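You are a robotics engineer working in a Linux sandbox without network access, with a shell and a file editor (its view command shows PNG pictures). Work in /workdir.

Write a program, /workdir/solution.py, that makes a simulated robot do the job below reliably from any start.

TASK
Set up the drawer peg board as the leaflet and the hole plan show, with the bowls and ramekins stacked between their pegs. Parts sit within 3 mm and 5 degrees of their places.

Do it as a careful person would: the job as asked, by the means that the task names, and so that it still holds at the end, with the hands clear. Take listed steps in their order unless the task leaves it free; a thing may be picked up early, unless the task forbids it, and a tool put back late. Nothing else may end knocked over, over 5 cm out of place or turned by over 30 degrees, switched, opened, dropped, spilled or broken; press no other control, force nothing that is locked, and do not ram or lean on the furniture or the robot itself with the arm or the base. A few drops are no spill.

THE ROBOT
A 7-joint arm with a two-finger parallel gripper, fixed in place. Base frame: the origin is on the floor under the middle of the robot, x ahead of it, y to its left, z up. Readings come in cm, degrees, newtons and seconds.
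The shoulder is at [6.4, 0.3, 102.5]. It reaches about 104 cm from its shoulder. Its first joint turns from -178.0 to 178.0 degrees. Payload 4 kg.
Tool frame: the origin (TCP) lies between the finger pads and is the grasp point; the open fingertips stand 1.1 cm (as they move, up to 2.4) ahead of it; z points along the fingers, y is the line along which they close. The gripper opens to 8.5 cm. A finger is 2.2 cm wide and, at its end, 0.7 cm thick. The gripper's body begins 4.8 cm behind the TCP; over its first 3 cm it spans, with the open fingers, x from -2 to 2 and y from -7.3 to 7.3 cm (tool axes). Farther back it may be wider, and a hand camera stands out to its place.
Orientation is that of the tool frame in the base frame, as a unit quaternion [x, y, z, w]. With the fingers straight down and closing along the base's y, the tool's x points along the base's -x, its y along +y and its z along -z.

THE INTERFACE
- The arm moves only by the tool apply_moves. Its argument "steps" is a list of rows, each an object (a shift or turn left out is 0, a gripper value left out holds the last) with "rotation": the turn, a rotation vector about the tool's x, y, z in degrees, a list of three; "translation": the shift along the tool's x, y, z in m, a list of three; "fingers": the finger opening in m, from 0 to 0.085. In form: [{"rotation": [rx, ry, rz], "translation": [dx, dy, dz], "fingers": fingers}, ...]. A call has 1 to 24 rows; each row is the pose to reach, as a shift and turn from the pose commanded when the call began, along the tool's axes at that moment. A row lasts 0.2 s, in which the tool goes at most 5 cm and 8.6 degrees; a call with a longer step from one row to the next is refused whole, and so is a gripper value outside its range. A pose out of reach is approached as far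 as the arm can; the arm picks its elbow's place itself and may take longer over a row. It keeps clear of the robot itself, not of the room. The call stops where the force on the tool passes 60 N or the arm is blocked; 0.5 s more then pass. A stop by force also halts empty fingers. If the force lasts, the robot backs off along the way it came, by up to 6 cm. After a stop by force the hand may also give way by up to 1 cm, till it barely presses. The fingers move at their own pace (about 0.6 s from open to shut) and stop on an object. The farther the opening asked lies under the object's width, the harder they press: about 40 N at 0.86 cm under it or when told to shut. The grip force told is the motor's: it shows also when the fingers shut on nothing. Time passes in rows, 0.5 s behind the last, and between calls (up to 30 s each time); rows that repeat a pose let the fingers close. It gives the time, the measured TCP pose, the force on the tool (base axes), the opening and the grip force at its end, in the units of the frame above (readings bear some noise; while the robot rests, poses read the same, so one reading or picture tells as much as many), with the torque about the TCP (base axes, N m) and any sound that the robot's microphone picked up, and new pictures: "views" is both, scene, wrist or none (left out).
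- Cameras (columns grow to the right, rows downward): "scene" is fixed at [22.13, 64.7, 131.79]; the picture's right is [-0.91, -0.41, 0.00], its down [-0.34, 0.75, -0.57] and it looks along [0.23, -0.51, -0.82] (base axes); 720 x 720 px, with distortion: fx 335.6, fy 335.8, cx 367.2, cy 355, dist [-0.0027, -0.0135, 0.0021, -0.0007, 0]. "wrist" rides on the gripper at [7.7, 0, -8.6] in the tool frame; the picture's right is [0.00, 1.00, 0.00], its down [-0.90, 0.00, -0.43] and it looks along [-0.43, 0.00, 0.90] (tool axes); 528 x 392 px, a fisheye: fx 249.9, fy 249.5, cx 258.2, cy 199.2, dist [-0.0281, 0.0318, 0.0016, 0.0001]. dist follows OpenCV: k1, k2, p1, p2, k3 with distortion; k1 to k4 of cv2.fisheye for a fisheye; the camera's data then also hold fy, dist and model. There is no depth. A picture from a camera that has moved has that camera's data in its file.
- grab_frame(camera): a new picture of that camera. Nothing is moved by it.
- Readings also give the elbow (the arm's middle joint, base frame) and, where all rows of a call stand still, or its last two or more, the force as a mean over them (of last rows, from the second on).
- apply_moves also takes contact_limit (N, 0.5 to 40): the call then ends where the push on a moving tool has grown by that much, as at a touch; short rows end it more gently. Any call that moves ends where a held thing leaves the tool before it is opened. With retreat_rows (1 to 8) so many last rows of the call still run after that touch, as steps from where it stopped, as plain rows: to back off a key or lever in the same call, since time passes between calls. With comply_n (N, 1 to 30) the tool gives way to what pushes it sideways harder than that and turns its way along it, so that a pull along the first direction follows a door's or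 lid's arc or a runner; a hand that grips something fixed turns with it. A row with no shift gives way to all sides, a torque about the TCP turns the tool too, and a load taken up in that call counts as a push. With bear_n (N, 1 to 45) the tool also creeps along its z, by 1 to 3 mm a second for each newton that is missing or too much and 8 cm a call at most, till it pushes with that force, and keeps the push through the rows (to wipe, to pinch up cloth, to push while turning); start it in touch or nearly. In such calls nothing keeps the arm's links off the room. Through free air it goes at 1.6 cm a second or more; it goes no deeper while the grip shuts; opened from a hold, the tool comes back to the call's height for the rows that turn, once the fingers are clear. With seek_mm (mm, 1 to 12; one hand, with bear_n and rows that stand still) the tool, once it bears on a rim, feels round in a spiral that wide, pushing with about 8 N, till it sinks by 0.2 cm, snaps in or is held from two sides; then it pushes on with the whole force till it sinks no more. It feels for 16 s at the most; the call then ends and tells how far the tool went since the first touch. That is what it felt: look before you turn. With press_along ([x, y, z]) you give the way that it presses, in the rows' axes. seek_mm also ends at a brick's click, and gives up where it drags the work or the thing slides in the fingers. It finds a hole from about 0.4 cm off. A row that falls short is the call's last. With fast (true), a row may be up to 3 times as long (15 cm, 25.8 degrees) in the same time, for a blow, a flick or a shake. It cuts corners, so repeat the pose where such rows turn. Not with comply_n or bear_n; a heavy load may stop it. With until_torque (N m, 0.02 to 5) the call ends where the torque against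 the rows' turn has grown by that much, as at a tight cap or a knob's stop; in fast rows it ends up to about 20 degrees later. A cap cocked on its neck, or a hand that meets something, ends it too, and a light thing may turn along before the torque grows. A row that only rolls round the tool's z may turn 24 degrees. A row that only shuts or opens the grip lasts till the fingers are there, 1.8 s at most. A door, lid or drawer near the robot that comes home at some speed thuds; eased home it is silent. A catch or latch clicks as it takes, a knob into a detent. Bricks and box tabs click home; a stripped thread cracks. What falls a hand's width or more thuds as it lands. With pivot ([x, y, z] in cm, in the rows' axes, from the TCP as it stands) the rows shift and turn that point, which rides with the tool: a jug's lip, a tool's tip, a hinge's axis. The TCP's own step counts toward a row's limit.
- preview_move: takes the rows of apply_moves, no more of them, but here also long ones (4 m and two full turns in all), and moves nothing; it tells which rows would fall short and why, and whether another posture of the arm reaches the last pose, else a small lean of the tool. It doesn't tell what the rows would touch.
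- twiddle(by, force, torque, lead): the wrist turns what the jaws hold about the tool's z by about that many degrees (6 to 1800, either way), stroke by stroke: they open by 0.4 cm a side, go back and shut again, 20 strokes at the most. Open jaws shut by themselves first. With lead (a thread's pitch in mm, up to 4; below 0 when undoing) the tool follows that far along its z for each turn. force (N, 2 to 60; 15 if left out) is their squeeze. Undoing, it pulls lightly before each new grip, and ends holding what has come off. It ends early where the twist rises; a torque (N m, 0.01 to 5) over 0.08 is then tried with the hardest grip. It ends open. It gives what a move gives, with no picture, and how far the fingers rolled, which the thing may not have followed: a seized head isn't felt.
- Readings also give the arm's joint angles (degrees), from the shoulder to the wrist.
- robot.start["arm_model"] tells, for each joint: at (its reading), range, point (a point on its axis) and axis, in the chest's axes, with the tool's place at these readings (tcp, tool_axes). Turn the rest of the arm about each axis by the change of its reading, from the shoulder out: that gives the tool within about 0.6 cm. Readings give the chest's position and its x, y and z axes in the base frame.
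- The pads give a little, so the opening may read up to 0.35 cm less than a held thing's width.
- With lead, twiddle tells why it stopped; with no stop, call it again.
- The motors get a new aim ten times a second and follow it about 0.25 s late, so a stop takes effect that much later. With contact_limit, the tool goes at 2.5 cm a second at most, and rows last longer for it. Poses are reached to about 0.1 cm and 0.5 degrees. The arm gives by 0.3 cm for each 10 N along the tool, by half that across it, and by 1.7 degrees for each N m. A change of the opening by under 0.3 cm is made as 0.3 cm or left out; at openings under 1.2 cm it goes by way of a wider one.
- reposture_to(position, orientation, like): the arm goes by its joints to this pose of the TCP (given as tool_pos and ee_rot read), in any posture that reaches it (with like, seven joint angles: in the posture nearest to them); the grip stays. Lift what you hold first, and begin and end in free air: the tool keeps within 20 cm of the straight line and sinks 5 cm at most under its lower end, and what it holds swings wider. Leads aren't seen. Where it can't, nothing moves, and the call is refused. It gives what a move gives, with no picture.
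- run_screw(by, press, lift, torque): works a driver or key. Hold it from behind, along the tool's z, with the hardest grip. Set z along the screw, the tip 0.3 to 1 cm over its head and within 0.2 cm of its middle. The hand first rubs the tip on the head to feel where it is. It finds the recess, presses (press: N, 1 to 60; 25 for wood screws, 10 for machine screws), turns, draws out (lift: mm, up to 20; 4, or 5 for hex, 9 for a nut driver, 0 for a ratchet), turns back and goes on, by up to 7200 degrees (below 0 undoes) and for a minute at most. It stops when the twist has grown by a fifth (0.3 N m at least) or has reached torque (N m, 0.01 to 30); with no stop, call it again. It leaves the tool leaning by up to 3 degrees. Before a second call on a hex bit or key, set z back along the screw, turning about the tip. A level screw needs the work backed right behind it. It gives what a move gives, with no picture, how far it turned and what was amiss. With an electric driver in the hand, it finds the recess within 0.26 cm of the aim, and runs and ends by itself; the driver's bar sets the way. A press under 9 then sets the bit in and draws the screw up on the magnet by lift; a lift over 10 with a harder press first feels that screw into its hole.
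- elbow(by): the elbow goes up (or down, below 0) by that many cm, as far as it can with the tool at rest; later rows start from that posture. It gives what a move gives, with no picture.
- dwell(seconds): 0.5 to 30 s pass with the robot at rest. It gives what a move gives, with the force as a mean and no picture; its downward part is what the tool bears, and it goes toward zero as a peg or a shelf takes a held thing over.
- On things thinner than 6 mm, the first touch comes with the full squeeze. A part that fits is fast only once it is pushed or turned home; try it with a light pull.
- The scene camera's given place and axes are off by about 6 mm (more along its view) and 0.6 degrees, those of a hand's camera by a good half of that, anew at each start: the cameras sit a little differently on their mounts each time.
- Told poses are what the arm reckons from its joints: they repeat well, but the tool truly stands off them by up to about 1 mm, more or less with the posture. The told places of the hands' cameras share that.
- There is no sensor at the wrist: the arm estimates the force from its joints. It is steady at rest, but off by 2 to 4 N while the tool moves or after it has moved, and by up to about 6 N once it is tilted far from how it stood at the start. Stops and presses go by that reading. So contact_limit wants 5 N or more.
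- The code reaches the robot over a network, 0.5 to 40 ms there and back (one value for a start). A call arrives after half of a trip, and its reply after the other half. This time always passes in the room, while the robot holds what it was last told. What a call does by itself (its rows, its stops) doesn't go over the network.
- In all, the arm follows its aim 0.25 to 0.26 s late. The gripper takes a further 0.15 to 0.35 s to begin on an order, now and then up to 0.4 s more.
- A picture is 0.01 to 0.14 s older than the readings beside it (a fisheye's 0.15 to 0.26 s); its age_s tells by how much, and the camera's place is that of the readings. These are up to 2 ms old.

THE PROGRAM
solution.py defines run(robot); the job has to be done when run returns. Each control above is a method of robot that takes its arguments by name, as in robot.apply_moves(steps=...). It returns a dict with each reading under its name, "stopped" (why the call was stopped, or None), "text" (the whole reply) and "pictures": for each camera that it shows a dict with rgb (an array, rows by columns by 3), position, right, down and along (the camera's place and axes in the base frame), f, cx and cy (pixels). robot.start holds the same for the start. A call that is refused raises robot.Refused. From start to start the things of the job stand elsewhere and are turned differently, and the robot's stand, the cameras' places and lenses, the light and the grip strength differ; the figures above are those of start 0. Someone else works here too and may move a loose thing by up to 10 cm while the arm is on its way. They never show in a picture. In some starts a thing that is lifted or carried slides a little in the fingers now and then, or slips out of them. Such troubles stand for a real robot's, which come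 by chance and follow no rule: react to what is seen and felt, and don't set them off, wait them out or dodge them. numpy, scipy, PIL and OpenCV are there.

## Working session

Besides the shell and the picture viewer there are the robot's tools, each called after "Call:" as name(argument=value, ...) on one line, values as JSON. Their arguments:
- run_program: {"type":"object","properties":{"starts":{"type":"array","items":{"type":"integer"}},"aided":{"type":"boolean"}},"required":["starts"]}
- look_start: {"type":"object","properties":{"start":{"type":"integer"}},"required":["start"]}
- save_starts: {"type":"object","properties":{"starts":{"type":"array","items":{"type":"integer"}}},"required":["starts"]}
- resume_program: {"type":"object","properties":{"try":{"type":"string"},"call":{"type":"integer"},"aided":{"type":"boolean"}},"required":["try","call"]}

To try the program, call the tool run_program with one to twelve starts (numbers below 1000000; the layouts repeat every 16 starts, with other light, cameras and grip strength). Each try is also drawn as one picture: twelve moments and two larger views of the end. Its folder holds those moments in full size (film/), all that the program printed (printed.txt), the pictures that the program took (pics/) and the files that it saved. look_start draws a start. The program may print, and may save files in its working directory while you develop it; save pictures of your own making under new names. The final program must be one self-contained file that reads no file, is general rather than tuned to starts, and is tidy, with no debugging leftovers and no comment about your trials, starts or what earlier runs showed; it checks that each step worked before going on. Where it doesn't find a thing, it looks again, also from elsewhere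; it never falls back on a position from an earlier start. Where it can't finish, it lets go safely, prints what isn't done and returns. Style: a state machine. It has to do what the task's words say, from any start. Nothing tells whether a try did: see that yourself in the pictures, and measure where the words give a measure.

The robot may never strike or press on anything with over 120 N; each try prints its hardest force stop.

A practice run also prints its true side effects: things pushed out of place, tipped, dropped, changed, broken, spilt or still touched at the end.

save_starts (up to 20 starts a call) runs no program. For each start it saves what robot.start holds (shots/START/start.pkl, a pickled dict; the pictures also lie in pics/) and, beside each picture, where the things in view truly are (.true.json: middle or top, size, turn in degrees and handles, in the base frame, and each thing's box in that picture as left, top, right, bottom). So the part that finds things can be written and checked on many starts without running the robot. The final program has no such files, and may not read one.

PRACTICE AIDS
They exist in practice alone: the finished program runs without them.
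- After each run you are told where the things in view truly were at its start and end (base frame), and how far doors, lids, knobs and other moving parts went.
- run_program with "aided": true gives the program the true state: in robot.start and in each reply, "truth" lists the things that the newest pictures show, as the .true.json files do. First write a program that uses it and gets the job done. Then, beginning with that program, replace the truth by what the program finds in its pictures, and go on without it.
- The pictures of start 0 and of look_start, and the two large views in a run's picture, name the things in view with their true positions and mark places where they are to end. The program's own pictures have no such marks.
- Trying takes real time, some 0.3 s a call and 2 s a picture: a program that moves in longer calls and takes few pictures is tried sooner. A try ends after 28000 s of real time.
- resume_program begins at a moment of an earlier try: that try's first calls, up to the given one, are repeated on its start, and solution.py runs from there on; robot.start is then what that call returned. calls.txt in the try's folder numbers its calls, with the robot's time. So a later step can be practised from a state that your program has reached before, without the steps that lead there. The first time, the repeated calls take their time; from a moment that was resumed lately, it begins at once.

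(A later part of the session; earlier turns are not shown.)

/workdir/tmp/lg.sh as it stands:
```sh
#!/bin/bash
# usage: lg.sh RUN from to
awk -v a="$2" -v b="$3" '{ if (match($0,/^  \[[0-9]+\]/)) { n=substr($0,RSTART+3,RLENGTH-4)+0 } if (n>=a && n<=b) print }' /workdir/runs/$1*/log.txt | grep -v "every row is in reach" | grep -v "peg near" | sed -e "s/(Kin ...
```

Call:
run_program(starts=[2,3,4,5,6,7,8,9], aided=true)

```text
start 2: the program ran to its end; ended at 858 s after 405 calls; force stops 0; side effects: none; picture: runs/012_start2/film.png
truly, at the start (base frame, cm): drawer peg board middle [47.7, 31.4, 74.7], turned -44.0 degrees; drawer peg middle [14.9, 36.4, 78.9], turned -42.0 degrees; drawer peg middle [18.0, 33.6, 78.9], turned -42.0 degrees; drawer peg middle [21.1, 30.7, 78.9], turned -42.0 degrees; drawer peg middle [24.2, 27.9, 78.9], turned -42.0 degrees; drawer peg middle [27.3, 25.1, 78.9], turned -42.0 degrees; drawer peg middle [30.4, 22.3, 78.9], turned -42.0 degrees; drawer peg middle [33.5, 19.4, 78.9], turned -42.0 degrees; drawer peg middle [36.6, 16.6, 78.9], turned -42.0 degrees; drawer peg middle [39.7, 13.8, 78.9], turned -42.0 degrees; drawer peg middle [42.8, 11.0, 78.9], turned -42.0 degrees; drawer peg middle [46.0, 8.1, 78.9], turned -42.0 degrees; drawer peg middle [49.1, 5.3, 78.9], turned -42.0 degrees; blue dessert bowl middle [23.3, 47.2, 76.6], turned -54.0 degrees; blue dessert bowl middle [34.2, 57.3, 76.6], turned 41.0 degrees; teal dip bowl middle [60.5, 8.8, 76.0], turned -45.0 degrees
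truly, at the end (base frame, cm): drawer peg board middle [47.7, 31.4, 74.7], turned -44.0 degrees; drawer peg middle [56.6, 23.2, 79.0], turned -144.0 degrees; drawer peg middle [56.7, 17.7, 79.0], turned -127.0 degrees; drawer peg middle [36.1, 43.2, 79.1], turned -103.0 degrees; drawer peg middle [30.0, 36.9, 79.2], turned -105.0 degrees; drawer peg middle [50.9, 23.2, 79.0], turned -62.0 degrees; drawer peg middle [45.1, 34.4, 79.0], turned 20.0 degrees; drawer peg middle [39.5, 28.6, 79.0], turned 28.0 degrees; drawer peg middle [47.9, 31.6, 79.0], turned -56.0 degrees; drawer peg middle [53.4, 37.4, 79.0], turned -34.0 degrees; drawer peg middle [53.7, 26.1, 79.0], turned 2.0 degrees; drawer peg middle [59.2, 31.9, 79.0], turned 7.0 degrees; drawer peg middle [51.0, 17.5, 79.0], turned -34.0 degrees; blue dessert bowl middle [35.7, 34.3, 79.2], turned -80.0 degrees; blue dessert bowl middle [37.9, 37.2, 79.1], turned -175.0 degrees; teal dip bowl middle [60.5, 8.8, 76.0], turned -45.0 degrees
survey: seated 0 stacked [0, 0, 0] loose PPPPPPPPPPPPBBTTTRRR
   slid blue bowl [-0.02  0.    0.39] [ 0.   -0.21 -0.14] 1.0 232
   setback CHECK ('blue bowl', 1) -> SURVEY call 296
survey: seated 10 stacked [0, 0, 0] loose TTTRRR
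   setback CHOOSE ('peg', 'A1') -> SURVEY call 315
survey: seated 10 stacked [0, 0, 0] loose TTTRRRp
   examined [-4.58 -3.93  0.65] 82 -74 0.41 []
   setback EXAMINE ('peg', 'A1') -> CHOOSE call 338
   setback CHOOSE ('peg', 'A1') -> SURVEY call 338
survey: seated 10 stacked [0, 0, 0] loose BTTTRRRp
   examined [-17.33  -3.6   -0.97] 73 -87 0.45 []
   setback EXAMINE ('peg', 'A1') -> CHOOSE call 361
   setback CHOOSE ('peg', 'A1') -> SURVEY call 361
survey: seated 11 stacked [0, 0, 0] loose BTTTRRRp
   examined [-38.13  26.94   0.74] 84 107 0.44 []
   setback EXAMINE ('peg', 'A1') -> CHOOSE call 385
   setback CHOOSE ('peg', 'A1') -> SURVEY call 385
survey: seated 10 stacked [0, 0, 0] loose TTTRRR
b0:[-0.17 -0.04] b1:[-0.37 -0.09] b1:[-0.56  0.06]
PRINT Not done: peg in A1, peg in C1, blue bowl 1, blue bowl 2, teal bowl 1, teal bowl 2, teal bowl 3, ramekin 1, ramekin 2, ramekin 3.

start 3: the program ran to its end; ended at 1380 s after 665 calls; force stops 0; side effects: none; picture: runs/012_start3/film.png
truly, at the start (base frame, cm): drawer peg board middle [40.8, 48.5, 74.7], turned -52.0 degrees; drawer peg middle [9.6, 50.8, 78.9], turned -47.0 degrees; drawer peg middle [12.4, 47.7, 78.9], turned -47.0 degrees; drawer peg middle [15.3, 44.6, 78.9], turned -47.0 degrees; drawer peg middle [18.1, 41.5, 78.9], turned -47.0 degrees; drawer peg middle [21.0, 38.4, 78.9], turned -47.0 degrees; drawer peg middle [23.8, 35.3, 78.9], turned -47.0 degrees; drawer peg middle [26.7, 32.3, 78.9], turned -47.0 degrees; drawer peg middle [29.5, 29.2, 78.9], turned -47.0 degrees; drawer peg middle [32.4, 26.1, 78.9], turned -47.0 degrees; drawer peg middle [35.2, 23.0, 78.9], turned -47.0 degrees; drawer peg middle [38.1, 19.9, 78.9], turned -47.0 degrees; drawer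 peg middle [40.9, 16.8, 78.9], turned -47.0 degrees; blue dessert bowl middle [14.8, 62.2, 76.6], turned -45.0 degrees; blue dessert bowl middle [26.2, 77.3, 76.6], turned -35.0 degrees; teal dip bowl middle [52.2, 22.9, 76.0], turned -48.0 degrees
truly, at the end (base frame, cm): drawer peg board middle [40.8, 48.5, 74.7], turned -52.0 degrees; drawer peg middle [48.4, 39.2, 79.0], turned -21.0 degrees; drawer peg middle [24.8, 56.3, 79.0], turned -92.0 degrees; drawer peg middle [31.1, 61.2, 79.0], turned -88.0 degrees; drawer peg middle [47.7, 33.6, 79.0], turned -84.0 degrees; drawer peg middle [30.8, 48.5, 80.0], turned -178.0 degrees; drawer peg middle [38.5, 51.8, 79.0], turned -88.0 degrees; drawer peg middle [41.0, 48.6, 79.0], turned -67.0 degrees; drawer peg middle [45.9, 42.3, 79.0], turned -106.0 degrees; drawer peg middle [47.2, 53.6, 79.0], turned 20.0 degrees; drawer peg middle [52.2, 47.3, 79.0], turned 26.0 degrees; drawer peg middle [42.0, 34.2, 79.0], turned 18.0 degrees; drawer peg middle [42.7, 39.9, 79.0], turned -21.0 degrees; blue dessert bowl middle [30.8, 47.6, 78.1], turned -125.0 degrees; blue dessert bowl middle [30.8, 47.7, 79.2], turned -83.0 degrees; teal dip bowl middle [52.2, 22.9, 76.0], turned -48.0 degrees
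uth-mine [ 0.02 -0.03 -0.02] tilt 90']
   setback CHOOSE ('peg', 'A4') -> SURVEY call 352
survey: seated 11 stacked [0, 0, 0] loose TTTRRRp
   examined [ -3.43 -16.68  -0.51] 91 155 0.83 ['truth-mine [ 0.04 -0.03  0.01] tilt 90']
   setback GRASP ('peg', 'A4') -> SURVEY call 382
survey: seated 11 stacked [0, 0, 0] loose PTTTRRR
   setback CHOOSE ('peg', 'A4') -> SURVEY call 401
survey: seated 11 stacked [0, 0, 0] loose TTTRRRp
   examined [-11.83  26.02   0.2 ] 98 173 0.53 []
   setback CHOOSE ('peg', 'A4') -> SURVEY call 424
survey: seated 11 stacked [0, 0, 0] loose BTTTRRRp
   examined [ -3.45 -16.67  -0.53] 91 155 0.8 ['truth-mine [ 0.02 -0.02  0.01] tilt 90']
   setback CHOOSE ('peg', 'A4') -> SURVEY call 447
survey: seated 11 stacked [0, 0, 0] loose TTTRRRp
   examined [ -3.41 -16.67  -0.49] 91 155 0.88 ['truth-mine [ 0.03 -0.01 -0.01] tilt 90']
   miss depth -2.15
   setback INSERT ('peg', 'A4') -> INSERT call 485
   miss depth -0.04
   setback INSERT ('peg', 'A4') -> INSERT call 493
   miss depth -0.0
   setback INSERT ('peg', 'A4') -> INSERT call 500
   miss depth -0.01
   setback INSERT ('peg', 'A4') -> INSERT call 508
   miss depth 0.02
   setback INSERT ('peg', 'A4') -> INSERT call 515
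   miss depth -0.01
   setback INSERT ('peg', 'A4') -> INSERT call 523
   miss depth 0.01
   setback INSERT ('peg', 'A4') -> INSERT call 530
   miss depth 0.01
   setback INSERT ('peg', 'A4') -> INSERT call 538
   miss depth -0.05
   setback INSERT ('peg', 'A4') -> INSERT call 545
   miss depth 0.0
   setback INSERT ('peg', 'A4') -> INSERT call 552
   miss depth 0.04
   setback INSERT ('peg', 'A4') -> INSERT call 560
   miss depth 0.02
   setback INSERT ('peg', 'A4') -> INSERT call 567
   miss depth 0.0
   setback INSERT ('peg', 'A4') -> INSERT call 574
   miss depth 0.11
   setback INSERT ('peg', 'A4') -> INSERT call 581
   miss depth -0.02
   setback INSERT ('peg', 'A4') -> INSERT call 589
   miss depth 0.05
   setback INSERT ('peg', 'A4') -> INSERT call 597
   setback CHECK ('peg', 'A4') -> SURVEY call 607
survey: seated 11 stacked [0, 0, 0] loose PBTTTRRR
   setback CHOOSE ('peg', 'A4') -> SURVEY call 626
survey: seated 11 stacked [0, 0, 0] loose BTTTRRR
   setback CHOOSE ('peg', 'A4') -> SURVEY call 645
survey: seated 11 stacked [0, 0, 0] loose BTTTRRR
   setback CHOOSE ('peg', 'A4') -> SURVEY call 664
b0:[-0.16  0.05] b1:[-0.07 -0.18]
PRINT Not done: peg in A4, blue bowl 1, blue bowl 2, teal bowl 1, teal bowl 2, teal bowl 3, ramekin 1, ramekin 2, ramekin 3.

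start 4: the program ran to its end; ended at 757 s after 399 calls; force stops 0; side effects: none; picture: runs/012_start4/film.png
truly, at the start (base frame, cm): drawer peg board middle [41.5, 49.5, 74.7], turned -45.0 degrees; drawer peg middle [9.1, 49.7, 78.9], turned -43.0 degrees; drawer peg middle [12.2, 46.9, 78.9], turned -43.0 degrees; drawer peg middle [15.3, 44.0, 78.9], turned -43.0 degrees; drawer peg middle [18.4, 41.2, 78.9], turned -43.0 degrees; drawer peg middle [21.5, 38.3, 78.9], turned -43.0 degrees; drawer peg middle [24.6, 35.5, 78.9], turned -43.0 degrees; drawer peg middle [27.6, 32.6, 78.9], turned -43.0 degrees; drawer peg middle [30.7, 29.8, 78.9], turned -43.0 degrees; drawer peg middle [33.8, 27.0, 78.9], turned -43.0 degrees; drawer peg middle [36.9, 24.1, 78.9], turned -43.0 degrees; drawer peg middle [40.0, 21.3, 78.9], turned -43.0 degrees; drawer peg middle [43.1, 18.4, 78.9], turned -43.0 degrees; blue dessert bowl middle [15.9, 61.6, 76.6], turned -44.0 degrees; blue dessert bowl middle [29.3, 75.1, 76.6], turned -44.0 degrees; teal dip bowl middle [52.1, 22.6, 76.0], turned -57.0 degrees
truly, at the end (base frame, cm): drawer peg board middle [41.5, 49.5, 74.7], turned -45.0 degrees; drawer peg middle [50.1, 41.2, 79.0], turned -25.0 degrees; drawer peg middle [30.4, 61.1, 79.0], turned -81.0 degrees; drawer peg middle [24.7, 55.4, 79.0], turned -76.0 degrees; drawer peg middle [50.1, 35.5, 79.0], turned -72.0 degrees; drawer peg middle [38.9, 52.5, 79.0], turned -82.0 degrees; drawer peg middle [33.2, 46.9, 79.0], turned -106.0 degrees; drawer peg middle [41.7, 49.7, 79.0], turned -40.0 degrees; drawer peg middle [47.4, 55.3, 79.0], turned -34.0 degrees; drawer peg middle [47.3, 44.0, 79.0], turned 17.0 degrees; drawer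 peg middle [53.0, 49.6, 79.0], turned 24.0 degrees; drawer peg middle [44.4, 35.5, 79.0], turned 30.0 degrees; drawer peg middle [44.5, 41.1, 79.0], turned -25.0 degrees; blue dessert bowl middle [32.0, 54.0, 78.1], turned -66.0 degrees; blue dessert bowl middle [31.9, 53.8, 79.2], turned -58.0 degrees; teal dip bowl middle [47.4, 49.6, 77.5], turned 52.0 degrees
survey: seated 0 stacked [0, 0, 0] loose PPPPPPPPPPPPBBTTTRRR
   slid ramekin [ 0.13 -0.    0.24] [ -0.   -10.75   0.  ] 0.51 369
   setback CHOOSE ('ramekin', 2) -> SURVEY call 379
survey: seated 12 stacked [2, 3, 3] loose 
b0:[0.08 0.11] b1:[ 0.08 -0.05] t0:[-0.01  0.05] t1:[ 0.11 -0.14] t2:[ 0.01 -0.  ] r0:[-0.12  0.07] r1:[ 0.02 -0.01] r2:[0.08 0.19]
PRINT The peg board is set up.

start 5: the program ran to its end; ended at 793 s after 432 calls; force stops 0; side effects: pb peg1 is still touched; pressed on wally- with the arm or base; picture: runs/012_start5/film.png
truly, at the start (base frame, cm): drawer peg board middle [39.6, 38.5, 74.7], turned -48.0 degrees; drawer peg middle [9.0, 46.8, 78.9], turned -45.0 degrees; drawer peg middle [12.0, 43.8, 78.9], turned -45.0 degrees; drawer peg middle [14.9, 40.8, 78.9], turned -45.0 degrees; drawer peg middle [17.9, 37.9, 78.9], turned -45.0 degrees; drawer peg middle [20.9, 34.9, 78.9], turned -45.0 degrees; drawer peg middle [23.8, 31.9, 78.9], turned -45.0 degrees; drawer peg middle [26.8, 28.9, 78.9], turned -45.0 degrees; drawer peg middle [29.7, 25.9, 78.9], turned -45.0 degrees; drawer peg middle [32.7, 23.0, 78.9], turned -45.0 degrees; drawer peg middle [35.7, 20.0, 78.9], turned -45.0 degrees; drawer peg middle [38.6, 17.0, 78.9], turned -45.0 degrees; drawer peg middle [41.6, 14.0, 78.9], turned -45.0 degrees; blue dessert bowl middle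 [15.6, 55.3, 76.6], turned -46.0 degrees; blue dessert bowl middle [25.7, 65.2, 76.6], turned -50.0 degrees; teal dip bowl middle [52.7, 15.0, 76.0], turned -46.0 degrees
truly, at the end (base frame, cm): drawer peg board middle [39.6, 38.5, 74.7], turned -48.0 degrees; drawer peg middle [9.0, 46.8, 78.9], turned -45.0 degrees; drawer peg middle [48.7, 22.3, 90.6], turned -161.0 degrees; drawer peg middle [29.2, 50.7, 79.0], turned -82.0 degrees; drawer peg middle [23.2, 45.4, 79.0], turned -77.0 degrees; drawer peg middle [42.0, 30.0, 79.0], turned -71.0 degrees; drawer peg middle [31.1, 36.4, 79.0], turned -110.0 degrees; drawer peg middle [37.2, 41.7, 79.0], turned 144.0 degrees; drawer peg middle [39.7, 38.7, 79.0], turned 83.0 degrees; drawer peg middle [45.1, 32.7, 79.0], turned 15.0 degrees; drawer peg middle [45.8, 44.0, 79.0], turned 21.0 degrees; drawer peg middle [51.1, 37.9, 79.0], turned 28.0 degrees; drawer peg middle [41.7, 24.4, 79.0], turned -26.0 degrees; blue dessert bowl middle [15.6, 55.3, 76.6], turned -46.0 degrees; blue dessert bowl middle [25.7, 65.2, 76.6], turned -50.0 degrees; teal dip bowl middle [52.6, 15.0, 76.0], turned -46.0 degrees
 -> RECOVER call 394
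   halted: stopped in row 4: the arm was blocked (upper arm on something outside); the commanded pose is now the measured one
   setback CARRY ('peg', 'B9') -> RECOVER call 397
   halted: stopped in row 4: the arm was blocked (upper arm on something outside); the commanded pose is now the measured one
   setback CARRY ('peg', 'B9') -> RECOVER call 400
   halted: stopped in row 4: the arm was blocked (upper arm on something outside); the commanded pose is now the measured one
   setback CARRY ('peg', 'B9') -> RECOVER call 403
   halted: stopped in row 3: the arm was blocked (upper arm on something outside); the commanded pose is now the measured one
   setback CARRY ('peg', 'B9') -> RECOVER call 406
   halted: stopped in row 3: the arm was blocked (upper arm on something outside); the commanded pose is now the measured one
   setback CARRY ('peg', 'B9') -> RECOVER call 409
   halted: stopped in row 3: the arm was blocked (upper arm on something outside); the commanded pose is now the measured one
   setback CARRY ('peg', 'B9') -> RECOVER call 412
   halted: stopped in row 3: the arm was blocked (upper arm on something outside); the commanded pose is now the measured one
   setback CARRY ('peg', 'B9') -> RECOVER call 415
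   halted: stopped in row 2: the arm was blocked (upper arm on something outside); the commanded pose is now the measured one
   setback CARRY ('peg', 'B9') -> RECOVER call 418
   halted: stopped in row 2: the arm was blocked (upper arm on something outside); the commanded pose is now the measured one
   setback CARRY ('peg', 'B9') -> RECOVER call 421
   halted: stopped in row 2: the arm was blocked (upper arm on something outside); the commanded pose is now the measured one
   setback CARRY ('peg', 'B9') -> RECOVER call 424
   halted: stopped in row 2: the arm was blocked (upper arm on something outside); the commanded pose is now the measured one
   setback CARRY ('peg', 'B9') -> RECOVER call 427
   halted: stopped in row 2: the arm was blocked (upper arm on something outside); the commanded pose is now the measured one
   setback CARRY ('peg', 'B9') -> RECOVER call 430
   halted: stopped in row 3: the arm was blocked; the commanded pose is now the measured one
PRINT Not done: peg in B9, peg in C8, blue bowl 1, blue bowl 2, teal bowl 1, teal bowl 2, teal bowl 3, ramekin 1, ramekin 2, ramekin 3.
   halted: stopped in row 1: the arm was blocked (upper arm on something outside); the commanded pose is now the measured one

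start 6: the program ran to its end; ended at 1189 s after 616 calls; force stops 0; side effects: none; picture: runs/012_start6/film.png
truly, at the start (base frame, cm): drawer peg board middle [54.1, 5.3, 74.7], turned -92.0 degrees; drawer peg middle [36.0, 28.6, 78.9], turned -90.0 degrees; drawer peg middle [36.0, 24.4, 78.9], turned -90.0 degrees; drawer peg middle [36.0, 20.2, 78.9], turned -90.0 degrees; drawer peg middle [36.0, 16.0, 78.9], turned -90.0 degrees; drawer peg middle [36.1, 11.8, 78.9], turned -90.0 degrees; drawer peg middle [36.1, 7.6, 78.9], turned -90.0 degrees; drawer peg middle [36.1, 3.4, 78.9], turned -90.0 degrees; drawer peg middle [36.2, -0.8, 78.9], turned -90.0 degrees; drawer peg middle [36.2, -5.0, 78.9], turned -90.0 degrees; drawer peg middle [36.2, -9.2, 78.9], turned -90.0 degrees; drawer peg middle [36.3, -13.4, 78.9], turned -90.0 degrees; drawer peg middle [36.3, -17.6, 78.9], turned -90.0 degrees; blue dessert bowl middle [49.1, 32.5, 76.6], turned -92.0 degrees; blue dessert bowl middle [64.5, 33.5, 76.6], turned -90.0 degrees; teal dip bowl middle [49.6, -20.6, 76.0], turned -107.0 degrees
truly, at the end (base frame, cm): drawer peg board middle [54.1, 5.3, 74.7], turned -92.0 degrees; drawer peg middle [54.0, -6.7, 79.0], turned 165.0 degrees; drawer peg middle [54.9, 21.3, 79.0], turned -131.0 degrees; drawer peg middle [46.8, 21.6, 79.0], turned -126.0 degrees; drawer peg middle [49.9, -10.5, 79.0], turned -135.0 degrees; drawer peg middle [54.5, 9.4, 79.0], turned -141.0 degrees; drawer peg middle [46.5, 9.5, 79.0], turned -151.0 degrees; drawer peg middle [54.4, 5.4, 79.0], turned -78.0 degrees; drawer peg middle [54.1, -2.6, 79.0], turned -125.0 degrees; drawer peg middle [63.3, 5.9, 79.2], turned -18.0 degrees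; drawer peg middle [62.8, -3.7, 79.1], turned -16.0 degrees; drawer peg middle [46.0, -6.4, 79.0], turned -29.0 degrees; drawer peg middle [50.1, -2.5, 79.0], turned -62.0 degrees; blue dessert bowl middle [50.7, 15.4, 78.1], turned 139.0 degrees; blue dessert bowl middle [50.7, 15.6, 79.2], turned 149.0 degrees; teal dip bowl middle [57.9, 1.7, 78.3], turned -127.0 degrees
 call 90
   setback SET_DOWN ('teal bowl', 1) -> CARRY call 344
   setback SET_DOWN ('teal bowl', 1) -> CARRY call 351
   setback CHECK ('teal bowl', 1) -> SURVEY call 366
survey: seated 10 stacked [2, 0, 0] loose TRRR
   setback CHOOSE ('peg', 'E5') -> SURVEY call 385
survey: seated 12 stacked [2, 0, 0] loose TRRR
   halted: the arm fell short
   setback CARRY ('teal bowl', 0) -> RECOVER call 415
   setback SET_DOWN ('teal bowl', 0) -> CARRY call 422
   halted: the arm fell short
   setback CARRY ('teal bowl', 0) -> RECOVER call 425
   setback SET_DOWN ('teal bowl', 0) -> CARRY call 431
   setback SET_DOWN ('teal bowl', 0) -> CARRY call 436
   halted: the arm fell short
   setback CARRY ('teal bowl', 0) -> RECOVER call 439
   setback SET_DOWN ('teal bowl', 0) -> CARRY call 445
   setback CHECK ('teal bowl', 0) -> SURVEY call 454
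survey: seated 9 stacked [2, 0, 0] loose PPTRRRp
   examined [ 2.88 -3.91  1.1 ] 84 194 0.86 ['truth-mine [ 0.18 -0.91 -0.03] tilt 90']
   halted: it found no way there; nothing moved
   setback APPROACH ('peg', 'C7') -> RECOVER call 480
survey: seated 9 stacked [2, 0, 0] loose PRRRp
   examined [ 2.91 -3.89  1.08] 85 195 0.86 ['truth-mine [ 0.16 -0.91 -0.  ] tilt 90']
   relay to [32.5   5.   -0.52]
   examined [32.93  4.96 -0.44] 90 244 1.0 ['truth-mine [-0.02  0.02 -0.04] tilt 90']
   relay to [32.5   5.   -0.52]
   examined [32.8   4.46 -0.46] 90 24 0.95 ['truth-mine [-0.05  0.07 -0.02] tilt 90']
   setback INSERT ('peg', 'C7') -> CARRY call 563
   setback INSERT ('peg', 'C7') -> CARRY call 566
   setback INSERT ('peg', 'C7') -> CARRY call 569
   setback INSERT ('peg', 'C7') -> CARRY call 572
   setback INSERT ('peg', 'C7') -> CARRY call 575
   setback INSERT ('peg', 'C7') -> CARRY call 578
   setback INSERT ('peg', 'C7') -> CARRY call 581
   setback INSERT ('peg', 'C7') -> CARRY call 584
   setback INSERT ('peg', 'C7') -> CARRY call 587
   setback INSERT ('peg', 'C7') -> CARRY call 590
   setback INSERT ('peg', 'C7') -> CARRY call 593
   setback INSERT ('peg', 'C7') -> CARRY call 596
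   setback INSERT ('peg', 'C7') -> CARRY call 599
   setback INSERT ('peg', 'C7') -> CARRY call 602
   setback INSERT ('peg', 'C7') -> CARRY call 605
   setback INSERT ('peg', 'C7') -> CARRY call 608
   setback INSERT ('peg', 'C7') -> CARRY call 611
b0:[0.01 0.03] b1:[-0.15 -0.03] t0:[0.02 0.26] t0:[0.07 0.01] t1:[ 0.04 -0.4 ]
PRINT Not done: peg in C7, peg in E5, peg in E7, teal bowl 1, teal bowl 2, teal bowl 3, ramekin 1, ramekin 2, ramekin 3.

start 7: the program ran to its end; ended at 1074 s after 572 calls; force stops 0; side effects: none; picture: runs/012_start7/film.png
truly, at the start (base frame, cm): drawer peg board middle [45.3, 52.5, 74.7], turned -46.0 degrees; drawer peg middle [8.5, 58.3, 78.9], turned -43.0 degrees; drawer peg middle [11.6, 55.4, 78.9], turned -43.0 degrees; drawer peg middle [14.7, 52.6, 78.9], turned -43.0 degrees; drawer peg middle [17.7, 49.7, 78.9], turned -43.0 degrees; drawer peg middle [20.8, 46.9, 78.9], turned -43.0 degrees; drawer peg middle [23.9, 44.0, 78.9], turned -43.0 degrees; drawer peg middle [27.0, 41.2, 78.9], turned -43.0 degrees; drawer peg middle [30.0, 38.3, 78.9], turned -43.0 degrees; drawer peg middle [33.1, 35.4, 78.9], turned -43.0 degrees; drawer peg middle [36.2, 32.6, 78.9], turned -43.0 degrees; drawer peg middle [39.3, 29.7, 78.9], turned -43.0 degrees; drawer peg middle [42.4, 26.9, 78.9], turned -43.0 degrees; blue dessert bowl middle [19.2, 66.0, 76.6], turned -47.0 degrees; blue dessert bowl middle [30.1, 76.2, 76.6], turned -51.0 degrees; teal dip bowl middle [50.3, 20.7, 76.0], turned -54.0 degrees
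truly, at the end (base frame, cm): drawer peg board middle [45.3, 52.5, 74.7], turned -46.0 degrees; drawer peg middle [53.9, 44.1, 79.0], turned -147.0 degrees; drawer peg middle [53.8, 38.4, 79.0], turned -113.0 degrees; drawer peg middle [48.2, 44.1, 79.0], turned -110.0 degrees; drawer peg middle [28.7, 58.6, 79.0], turned -76.0 degrees; drawer peg middle [34.4, 64.3, 79.0], turned -82.0 degrees; drawer peg middle [51.3, 58.3, 79.0], turned -52.0 degrees; drawer peg middle [37.0, 50.0, 79.0], turned 25.0 degrees; drawer peg middle [42.8, 55.6, 79.0], turned -99.0 degrees; drawer peg middle [45.5, 52.7, 79.0], turned 68.0 degrees; drawer peg middle [51.1, 46.9, 79.0], turned 16.0 degrees; drawer peg middle [56.8, 52.5, 79.0], turned 19.0 degrees; drawer peg middle [48.1, 38.5, 79.0], turned -36.0 degrees; blue dessert bowl middle [35.7, 57.0, 78.1], turned -97.0 degrees; blue dessert bowl middle [35.6, 57.1, 79.2], turned -94.0 degrees; teal dip bowl middle [51.2, 52.4, 77.5], turned -71.0 degrees
survey: seated 0 stacked [0, 0, 0] loose PPPPPPPPPPPPBBTTTRRR
   halted: stopped in row 3: the held thing left the tool; the commanded pose is now the measured one
   setback GRASP ('peg', 'A4') -> RECOVER call 67
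survey: seated 2 stacked [0, 0, 0] loose PPPPPPPPPPBBTTTRRR
   slid teal bowl [ 0.13  0.   -0.9 ] [0.03 2.11 1.37] 0.68 359
   setback SET_DOWN ('teal bowl', 2) -> CARRY call 364
   slid teal bowl [-0.02  0.    0.54] [-0.02 -0.6  -0.39] 0.76 366
   setback CHECK ('ramekin', 0) -> SURVEY call 412
survey: seated 12 stacked [2, 3, 1] loose RR
   halted: stopped in row 5: the held thing left the tool; the commanded pose is now the measured one
   setback GRASP ('ramekin', 1) -> RECOVER call 439
survey: seated 12 stacked [2, 3, 1] loose RR
   setback GRASP ('ramekin', 1) -> SURVEY call 466
survey: seated 12 stacked [2, 3, 1] loose RR
   halted: stopped in row 5: the held thing left the tool; the commanded pose is now the measured one
   setback GRASP ('ramekin', 1) -> RECOVER call 493
survey: seated 12 stacked [2, 3, 1] loose RR
   slid ramekin [ 0.05 -0.   -0.03] [ 0.   -3.26 -0.  ] 0.68 524
survey: seated 12 stacked [2, 3, 3] loose 
b0:[ 0.02 -0.09] b1:[-0.03 -0.1 ] t0:[-0.05 -0.01] t1:[-0.09 -0.15] t2:[ 0.15 -0.25] t2:[ 0.23 -0.36] t2:[ 0.07 -0.07] r1:[ 0.03 -0.09] r2:[-0.05  0.01]
PRINT The peg board is set up.

start 8: the program ran to its end; ended at 1601 s after 837 calls; force stops 0; side effects: none; picture: runs/012_start8/film.png
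truly, at the start (base frame, cm): drawer peg board middle [49.4, 38.3, 74.7], turned -46.0 degrees; drawer peg middle [17.1, 40.7, 78.9], turned -44.0 degrees; drawer peg middle [20.1, 37.8, 78.9], turned -44.0 degrees; drawer peg middle [23.2, 34.9, 78.9], turned -44.0 degrees; drawer peg middle [26.2, 31.9, 78.9], turned -44.0 degrees; drawer peg middle [29.2, 29.0, 78.9], turned -44.0 degrees; drawer peg middle [32.2, 26.1, 78.9], turned -44.0 degrees; drawer peg middle [35.2, 23.1, 78.9], turned -44.0 degrees; drawer peg middle [38.2, 20.2, 78.9], turned -44.0 degrees; drawer peg middle [41.2, 17.3, 78.9], turned -44.0 degrees; drawer peg middle [44.2, 14.3, 78.9], turned -44.0 degrees; drawer peg middle [47.2, 11.4, 78.9], turned -44.0 degrees; drawer peg middle [50.2, 8.5, 78.9], turned -44.0 degrees; blue dessert bowl middle [25.5, 51.6, 76.6], turned -45.0 degrees; blue dessert bowl middle [36.1, 62.2, 76.6], turned -45.0 degrees; teal dip bowl middle [62.2, 13.6, 76.0], turned -58.0 degrees
truly, at the end (base frame, cm): drawer peg board middle [49.4, 38.3, 74.7], turned -46.0 degrees; drawer peg middle [57.9, 29.9, 79.0], turned -150.0 degrees; drawer peg middle [57.8, 24.2, 79.0], turned -115.0 degrees; drawer peg middle [32.7, 44.4, 79.0], turned -71.0 degrees; drawer peg middle [38.4, 50.0, 79.0], turned -104.0 degrees; drawer peg middle [46.8, 41.4, 79.0], turned -52.0 degrees; drawer peg middle [41.0, 35.8, 79.0], turned 15.0 degrees; drawer peg middle [49.6, 38.5, 79.0], turned -39.0 degrees; drawer peg middle [55.3, 44.1, 79.0], turned -32.0 degrees; drawer peg middle [55.2, 32.7, 79.0], turned -12.0 degrees; drawer peg middle [60.9, 38.3, 79.0], turned -6.0 degrees; drawer peg middle [52.2, 24.3, 79.0], turned -1.0 degrees; drawer peg middle [52.3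, 29.9, 79.0], turned -26.0 degrees; blue dessert bowl middle [39.8, 42.9, 78.1], turned 168.0 degrees; blue dessert bowl middle [39.6, 43.0, 79.2], turned -178.0 degrees; teal dip bowl middle [55.3, 38.4, 77.5], turned -21.0 degrees
ay to [ 37.5  -10.     0.11]
   setback SET_DOWN ('ramekin', 0) -> CARRY call 438
   slid ramekin [0.04 0.   0.6 ] [-0.   -2.55 -0.  ] 0.64 445
   setback SET_DOWN ('ramekin', 0) -> CARRY call 448
   relay to [ 37.5  -10.     0.11]
   setback SET_DOWN ('ramekin', 0) -> CARRY call 470
   setback SET_DOWN ('ramekin', 0) -> CARRY call 476
   setback SET_DOWN ('ramekin', 0) -> CARRY call 486
   setback SET_DOWN ('ramekin', 0) -> CARRY call 496
   setback CHECK ('ramekin', 0) -> SURVEY call 510
   setback SURVEY ('ramekin', 0) -> SURVEY call 529
survey: seated 12 stacked [2, 3, 0] loose R
   relay to [40.   -5.    0.11]
   slid ramekin [ 0.05 -0.    0.04] [ 0.  -4.3  0. ] 0.62 559
   setback SET_DOWN ('ramekin', 0) -> CARRY call 579
   slid ramekin [ 0.05 -0.    0.07] [ 0.   -3.22  0.  ] 0.72 586
   setback SET_DOWN ('ramekin', 0) -> CARRY call 589
   relay to [40.   -5.    0.11]
   setback SET_DOWN ('ramekin', 0) -> CARRY call 611
   slid ramekin [0.05 0.   0.22] [ 0.   -3.22 -0.  ] 0.68 618
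   setback SET_DOWN ('ramekin', 0) -> CARRY call 621
   relay to [40.   -5.    0.11]
   slid ramekin [ 0.04  0.   -0.03] [ 0.   -3.06 -0.  ] 0.85 623
   setback SET_DOWN ('ramekin', 0) -> CARRY call 643
   setback SET_DOWN ('ramekin', 0) -> CARRY call 653
   setback SET_DOWN ('ramekin', 0) -> CARRY call 663
   slid ramekin [ 0.05 -0.    0.16] [ 0.   -3.42  0.  ] 0.75 670
   setback SET_DOWN ('ramekin', 0) -> CARRY call 673
   relay to [40.   -5.    0.11]
   setback SET_DOWN ('ramekin', 0) -> CARRY call 695
   slid ramekin [ 0.04 -0.    0.65] [-0.   -2.79  0.  ] 0.65 702
   setback SET_DOWN ('ramekin', 0) -> CARRY call 705
   relay to [40.   -5.    0.11]
   setback SET_DOWN ('ramekin', 0) -> CARRY call 727
   setback SET_DOWN ('ramekin', 0) -> CARRY call 737
   setback SET_DOWN ('ramekin', 0) -> CARRY call 747
   slid ramekin [ 0.04 -0.    0.1 ] [-0.   -3.01  0.  ] 0.69 754
   setback SET_DOWN ('ramekin', 0) -> CARRY call 757
   relay to [40.   -5.    0.11]
   setback SET_DOWN ('ramekin', 0) -> CARRY call 779
   setback SET_DOWN ('ramekin', 0) -> CARRY call 789
   setback SET_DOWN ('ramekin', 0) -> CARRY call 799
   slid ramekin [ 0.04 -0.    0.59] [ 0.   -2.86  0.  ] 0.64 806
   setback SET_DOWN ('ramekin', 0) -> CARRY call 809
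   relay to [40.   -5.    0.11]
   setback SET_DOWN ('ramekin', 0) -> CARRY call 831
b0:[0.05 0.07] b1:[-0.12 -0.04] t0:[-0.01  0.21] t0:[0.02 0.1 ] t1:[-0.13  0.03] t2:[-0.08  0.07] r0:[-0.17  0.11]
PRINT Not done: ramekin 1, ramekin 2, ramekin 3.

start 9: the program ran to its end; ended at 776 s after 419 calls; force stops 0; side effects: none; picture: runs/012_start9/film.png
truly, at the start (base frame, cm): drawer peg board middle [50.9, 46.2, 74.7], turned -43.0 degrees; drawer peg middle [24.8, 41.9, 78.9], turned -41.0 degrees; drawer peg middle [28.0, 39.1, 78.9], turned -41.0 degrees; drawer peg middle [31.2, 36.4, 78.9], turned -41.0 degrees; drawer peg middle [34.4, 33.6, 78.9], turned -41.0 degrees; drawer peg middle [37.5, 30.9, 78.9], turned -41.0 degrees; drawer peg middle [40.7, 28.2, 78.9], turned -41.0 degrees; drawer peg middle [43.9, 25.4, 78.9], turned -41.0 degrees; drawer peg middle [47.1, 22.7, 78.9], turned -41.0 degrees; drawer peg middle [50.3, 19.9, 78.9], turned -41.0 degrees; drawer peg middle [53.5, 17.2, 78.9], turned -41.0 degrees; drawer peg middle [56.6, 14.5, 78.9], turned -41.0 degrees; drawer peg middle [59.8, 11.7, 78.9], turned -41.0 degrees; blue dessert bowl middle [25.5, 58.7, 76.6], turned -45.0 degrees; blue dessert bowl middle [37.8, 72.0, 76.6], turned -47.0 degrees; teal dip bowl middle [64.8, 20.6, 76.0], turned -47.0 degrees
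truly, at the end (base frame, cm): drawer peg board middle [50.9, 46.2, 74.7], turned -43.0 degrees; drawer peg middle [33.8, 51.3, 79.0], turned -105.0 degrees; drawer peg middle [39.3, 57.3, 79.0], turned -100.0 degrees; drawer peg middle [56.4, 52.3, 79.0], turned -49.0 degrees; drawer peg middle [42.7, 43.3, 79.0], turned 16.0 degrees; drawer peg middle [48.1, 49.1, 79.0], turned 21.0 degrees; drawer peg middle [51.1, 46.4, 79.0], turned -48.0 degrees; drawer peg middle [56.9, 41.0, 79.0], turned 17.0 degrees; drawer peg middle [62.4, 46.8, 79.0], turned 37.0 degrees; drawer peg middle [54.4, 32.3, 79.0], turned -4.0 degrees; drawer peg middle [54.2, 38.0, 79.0], turned 1.0 degrees; drawer peg middle [60.0, 32.6, 79.0], turned 5.0 degrees; drawer peg middle [59.8, 38.2, 79.0], turned -65.0 degrees; blue dessert bowl middle [41.0, 50.4, 78.1], turned -55.0 degrees; blue dessert bowl middle [41.0, 50.2, 79.2], turned -51.0 degrees; teal dip bowl middle [56.7, 46.7, 77.5], turned -19.0 degrees
survey: seated 0 stacked [0, 0, 0] loose PPPPPPPPPPPPBBTTTRRR
   moved blue bowl [0.65 7.2  0.  ]
   setback APPROACH ('blue bowl', 0) -> CHOOSE call 229
   slid teal bowl [-0.1  -0.    1.24] [ 0.03 -1.63 -1.06] 0.72 315
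   slid ramekin [ 0.04 -0.    0.67] [-0.   -2.22  0.  ] 0.68 371
   slid ramekin [ 0.1  -0.   -0.01] [-0.   -7.73 -0.  ] 0.51 390
survey: seated 12 stacked [2, 3, 3] loose 
b0:[-0.1   0.08] b1:[ 0.05 -0.05] t0:[-0.   0.1] t1:[0.09 0.02] t2:[ 0.1  -0.28] t2:[0.02 0.06] r0:[-0.13  0.07] r1:[-0.08 -0.03] r2:[-0.14  0.02]
PRINT The peg board is set up.
```

```bash
cd /workdir; tmp/lg.sh 012_start2 243 297 150 | grep -v "## \|board " | head -80
```

```text
  [243] n=20 t=457.6 p=[30.65, 50.08, 88.0] F=[-0.1, -0.1, -2.1] op=2.6 q=[50, 31, -18, 114, 67, 9, 27] PIC  
   found [0.01 0.04 0.  ] (array([1.]), array([34.12, 57.32, 78.99]), ['truth-mine [ 0.08 -0.02  0.01] tilt 0'])
  [244] n=11 t=460.4 p=[30.63, 49.92, 82.96] F=[-1.1, -0.2, -1.8] op=2.6 q=[77, 36, 19, 117, 65, -12, 22]   
  [245] n=5 t=461.9 p=[30.64, 49.93, 83.0] F=[-1.0, -0.2, -1.9] op=2.6 q=[77, 36, 19, 117, 65, -12, 22] PIC  
   found [-0.01  0.03  0.  ] (array([1.]), array([34.11, 57.35, 78.99]), ['truth-mine [ 0.09 -0.05  0.01] tilt 0'])
  [246] n=8 t=464.1 p=[31.3, 51.64, 80.01] F=[-0.5, -0.4, -0.9] op=2.6 q=[79, 42, 22, 115, 60, -16, 25]   
  [247] n=2 t=465.4 p=[31.3, 51.64, 80.02] F=[-0.4, -0.1, -0.9] op=0.44 q=[79, 42, 22, 115, 60, -16, 24]   
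  [248] n=4 t=466.8 p=[31.34, 51.61, 81.49] F=[0.4, -1.2, -3.4] op=0.44 q=[76, 39, 18, 114, 65, -12, 21]   
  [249] n=5 t=468.8 p=[31.34, 51.59, 91.93] F=[-0.6, -0.5, -4.5] op=0.44 q=[39, 31, -35, 108, 58, 20, 39]   
  [251] n=20 t=473.5 p=[33.35, 40.08, 91.9] F=[-0.8, 1.0, -1.2] op=0.44 q=[71, 40, -5, 82, 33, 77, -42] PIC  
   load [-0.03 -0.   -0.17] [ 0.   -0.33 -0.21] [[0.95]] top [37.8  35.75 91.  ] lean 0.28 ['truth-mine [ 0.1  -0.04 -0.1 ] tilt 1']
  [252] n=2 t=474.5 p=[33.26, 39.93, 91.89] F=[-0.2, 0.7, -0.8] op=0.44 q=[71, 40, -5, 82, 33, 77, -42]   
  [253] n=16 t=478.3 p=[33.32, 39.94, 84.59] F=[0.1, 0.2, -0.7] op=0.44 q=[71, 46, -4, 86, 34, 69, -47]   
  [254] n=6 t=480.0 p=[33.3, 40.0, 83.6] F=[-1.1, -0.3, -1.5] op=0.44 q=[72, 47, -4, 86, 34, 68, -48]   
  [255] n=10 t=482.4 p=[33.23, 40.02, 82.94] F=[-1.4, -0.2, 0.6] op=0.44 q=[72, 48, -4, 86, 34, 67, -48]  stopped in row 9: the force on the tool chan
   set down at [-0.1  -0.01  0.28]
  [256] n=2 t=483.8 p=[33.29, 40.0, 82.98] F=[-0.2, -0.4, 1.8] op=1.4 q=[72, 48, -4, 86, 35, 67, -48]   
  [257] n=5 t=485.3 p=[32.11, 41.06, 85.48] F=[0.2, -1.7, -0.2] op=1.4 q=[73, 46, -4, 84, 33, 71, -47]   
  [258] n=2 t=486.2 p=[32.02, 41.1, 87.72] F=[0.8, 0.1, 0.0] op=1.4 q=[73, 44, -4, 83, 33, 74, -45]   
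  [260] n=10 t=488.9 p=[34.37, 31.69, 91.96] F=[-1.4, -1.2, -1.1] op=1.4 q=[32, 17, -19, 116, 11, 33, -10] PIC  
   placed 1 [-0.37 -0.08 -0.05] 0.0 [0.96] ['truth-mine [0.05 0.02 0.01] tilt 0']
  [262] n=14 t=492.6 p=[30.05, 33.21, 87.98] F=[-1.7, -1.0, -1.5] op=2.6 q=[68, 21, -7, 132, 79, 29, -37] PIC  
   found [-0.04 -0.06  0.  ] (array([0.93]), array([37.51, 35.71, 81.65]), ['truth-mine [ 0.09  0.09 -0.05] tilt 0'])
  [263] n=6 t=494.4 p=[29.66, 32.96, 85.8] F=[-1.2, -0.8, -1.3] op=2.6 q=[69, 24, -6, 134, 88, 29, -48]   
  [264] n=9 t=496.8 p=[31.54, 33.67, 82.68] F=[-1.7, -0.2, -0.5] op=2.6 q=[66, 30, -6, 134, 101, 29, -59]   
  [265] n=2 t=500.5 p=[31.57, 33.69, 82.72] F=[-1.0, 1.0, -0.5] op=0.44 q=[66, 30, -6, 134, 101, 29, -59]   
  [266] n=4 t=501.8 p=[31.53, 33.59, 84.19] F=[-1.2, -0.1, -3.1] op=0.44 q=[66, 28, -6, 133, 95, 28, -52]   
  [267] n=4 t=503.3 p=[31.49, 33.61, 91.88] F=[-0.1, 0.1, -3.4] op=0.44 q=[57, 16, -17, 128, 66, 34, -19]   
  [269] n=14 t=506.8 p=[33.32, 39.98, 91.91] F=[0.1, -0.2, -2.0] op=0.44 q=[68, 41, -10, 82, 36, 79, -44] PIC  
   load [ 0.05 -0.   -0.08] [0.   0.61 0.39] [[0.97]] top [37.86 35.68 90.93] lean 0.82 ['truth-mine [ 0.12 -0.1  -0.13] tilt 0']
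  [270] n=2 t=507.8 p=[33.34, 39.97, 91.83] F=[0.1, -0.2, -2.1] op=0.44 q=[68, 41, -10, 82, 36, 79, -44]   
  [271] n=16 t=511.5 p=[33.3, 40.07, 84.6] F=[-0.7, -0.2, -2.1] op=0.44 q=[68, 47, -9, 86, 37, 70, -49]   
  [272] n=6 t=513.3 p=[33.32, 39.97, 83.48] F=[-1.3, -0.1, -2.1] op=0.44 q=[68, 48, -9, 86, 38, 69, -50]   
  [273] n=10 t=515.6 p=[33.36, 39.99, 82.89] F=[-1.2, -0.3, 0.9] op=0.44 q=[69, 48, -8, 86, 38, 69, -50]  stopped in row 9: the force on the tool chan
   set down at [0.02 0.06 0.28]
  [274] n=2 t=516.9 p=[33.36, 39.99, 82.93] F=[-0.9, -0.8, 2.6] op=1.4 q=[69, 48, -8, 86, 38, 69, -50]   
  [275] n=5 t=518.5 p=[32.14, 41.09, 85.43] F=[-0.8, -1.3, 0.0] op=1.4 q=[70, 47, -9, 84, 36, 73, -49]   
  [276] n=2 t=519.4 p=[32.15, 41.12, 87.68] F=[-0.8, -0.7, 1.0] op=1.4 q=[70, 45, -9, 83, 36, 75, -47]   
  [278] n=10 t=522.0 p=[34.38, 31.73, 91.99] F=[-0.2, 0.2, -0.9] op=1.4 q=[28, 18, -25, 116, 14, 34, -13] PIC  
   placed 1 [-0.56  0.07 -0.04] 0.0 [1.] ['truth-mine [ 0.12 -0.03  0.02] tilt 0']
  [280] n=14 t=525.7 p=[30.01, 33.42, 87.98] F=[-1.4, 0.7, -1.5] op=2.6 q=[64, 21, -12, 132, 79, 31, -36] PIC  
   found [-0.01 -0.04  0.  ] (array([0.93]), array([37.47, 35.99, 81.63]), ['truth-mine [ 0.13  0.01 -0.03] tilt 0'])
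  [281] n=6 t=527.5 p=[29.66, 33.23, 85.81] F=[-1.9, -0.9, -1.4] op=2.6 q=[66, 24, -11, 134, 88, 31, -47]   
  [282] n=9 t=529.9 p=[31.45, 33.84, 82.69] F=[-1.8, 0.4, -0.5] op=2.6 q=[63, 31, -10, 133, 100, 31, -57]   
  [283] n=2 t=535.6 p=[31.54, 33.88, 82.69] F=[-1.9, 0.3, -1.5] op=0.68 q=[63, 31, -10, 133, 100, 31, -57]   
  [284] n=4 t=536.9 p=[31.52, 33.86, 84.17] F=[-2.7, 0.2, -2.4] op=0.68 q=[63, 28, -10, 132, 94, 30, -50]   
  [285] n=4 t=538.4 p=[31.45, 33.91, 91.95] F=[-0.7, 0.2, -3.5] op=0.36 q=[54, 17, -20, 127, 66, 35, -19]   
  [287] n=14 t=541.9 p=[33.22, 39.93, 91.9] F=[0.5, 1.4, -1.6] op=0.36 q=[66, 41, -12, 82, 37, 79, -45] PIC  
   load [0.   0.   0.18] [-0.    0.03  0.02] [[0.9]] top [37.92 35.54 90.65] lean 0.35 ['truth-mine [-0.03  0.06  0.05] tilt 1']
  [288] n=2 t=542.9 p=[33.22, 39.93, 91.91] F=[0.5, 1.5, -1.7] op=0.36 q=[66, 41, -12, 82, 37, 79, -45]   
  [289] n=16 t=546.6 p=[33.27, 39.91, 84.71] F=[-1.2, -0.5, -0.3] op=0.36 q=[67, 47, -11, 86, 39, 71, -50]   
  [290] n=6 t=548.4 p=[33.21, 39.97, 83.69] F=[0.5, -0.7, 0.6] op=0.36 q=[68, 48, -11, 86, 39, 70, -51]   
  [291] n=10 t=549.9 p=[33.19, 40.07, 83.55] F=[0.8, 0.7, 1.2] op=0.36 q=[68, 48, -11, 86, 39, 70, -51]  stopped in row 5: the force on the tool chang
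   set down at [-0.11  0.09  0.84]
  [292] n=2 t=551.2 p=[33.23, 40.01, 83.59] F=[1.0, 0.6, 1.8] op=1.4 q=[67, 48, -11, 86, 39, 70, -50]   
  [293] n=5 t=552.7 p=[32.03, 41.03, 86.03] F=[-0.1, -1.2, 0.3] op=1.4 q=[68, 46, -12, 83, 37, 74, -49]   
  [294] n=2 t=553.7 p=[32.05, 41.18, 87.63] F=[-0.1, 1.4, 0.2] op=1.4 q=[68, 45, -12, 82, 37, 76, -48]   
  [296] n=10 t=556.3 p=[34.43, 31.66, 92.01] F=[-0.9, -0.1, -0.3] op=1.4 q=[26, 18, -27, 116, 16, 34, -14] PIC  
   placed 1 [-1.06  1.16 -0.27] 0.0 [0.68] ['truth-mine [0.02 0.04 0.13] tilt 13']
   setback CHECK ('blue bowl', 1) -> SURVEY call 296
```

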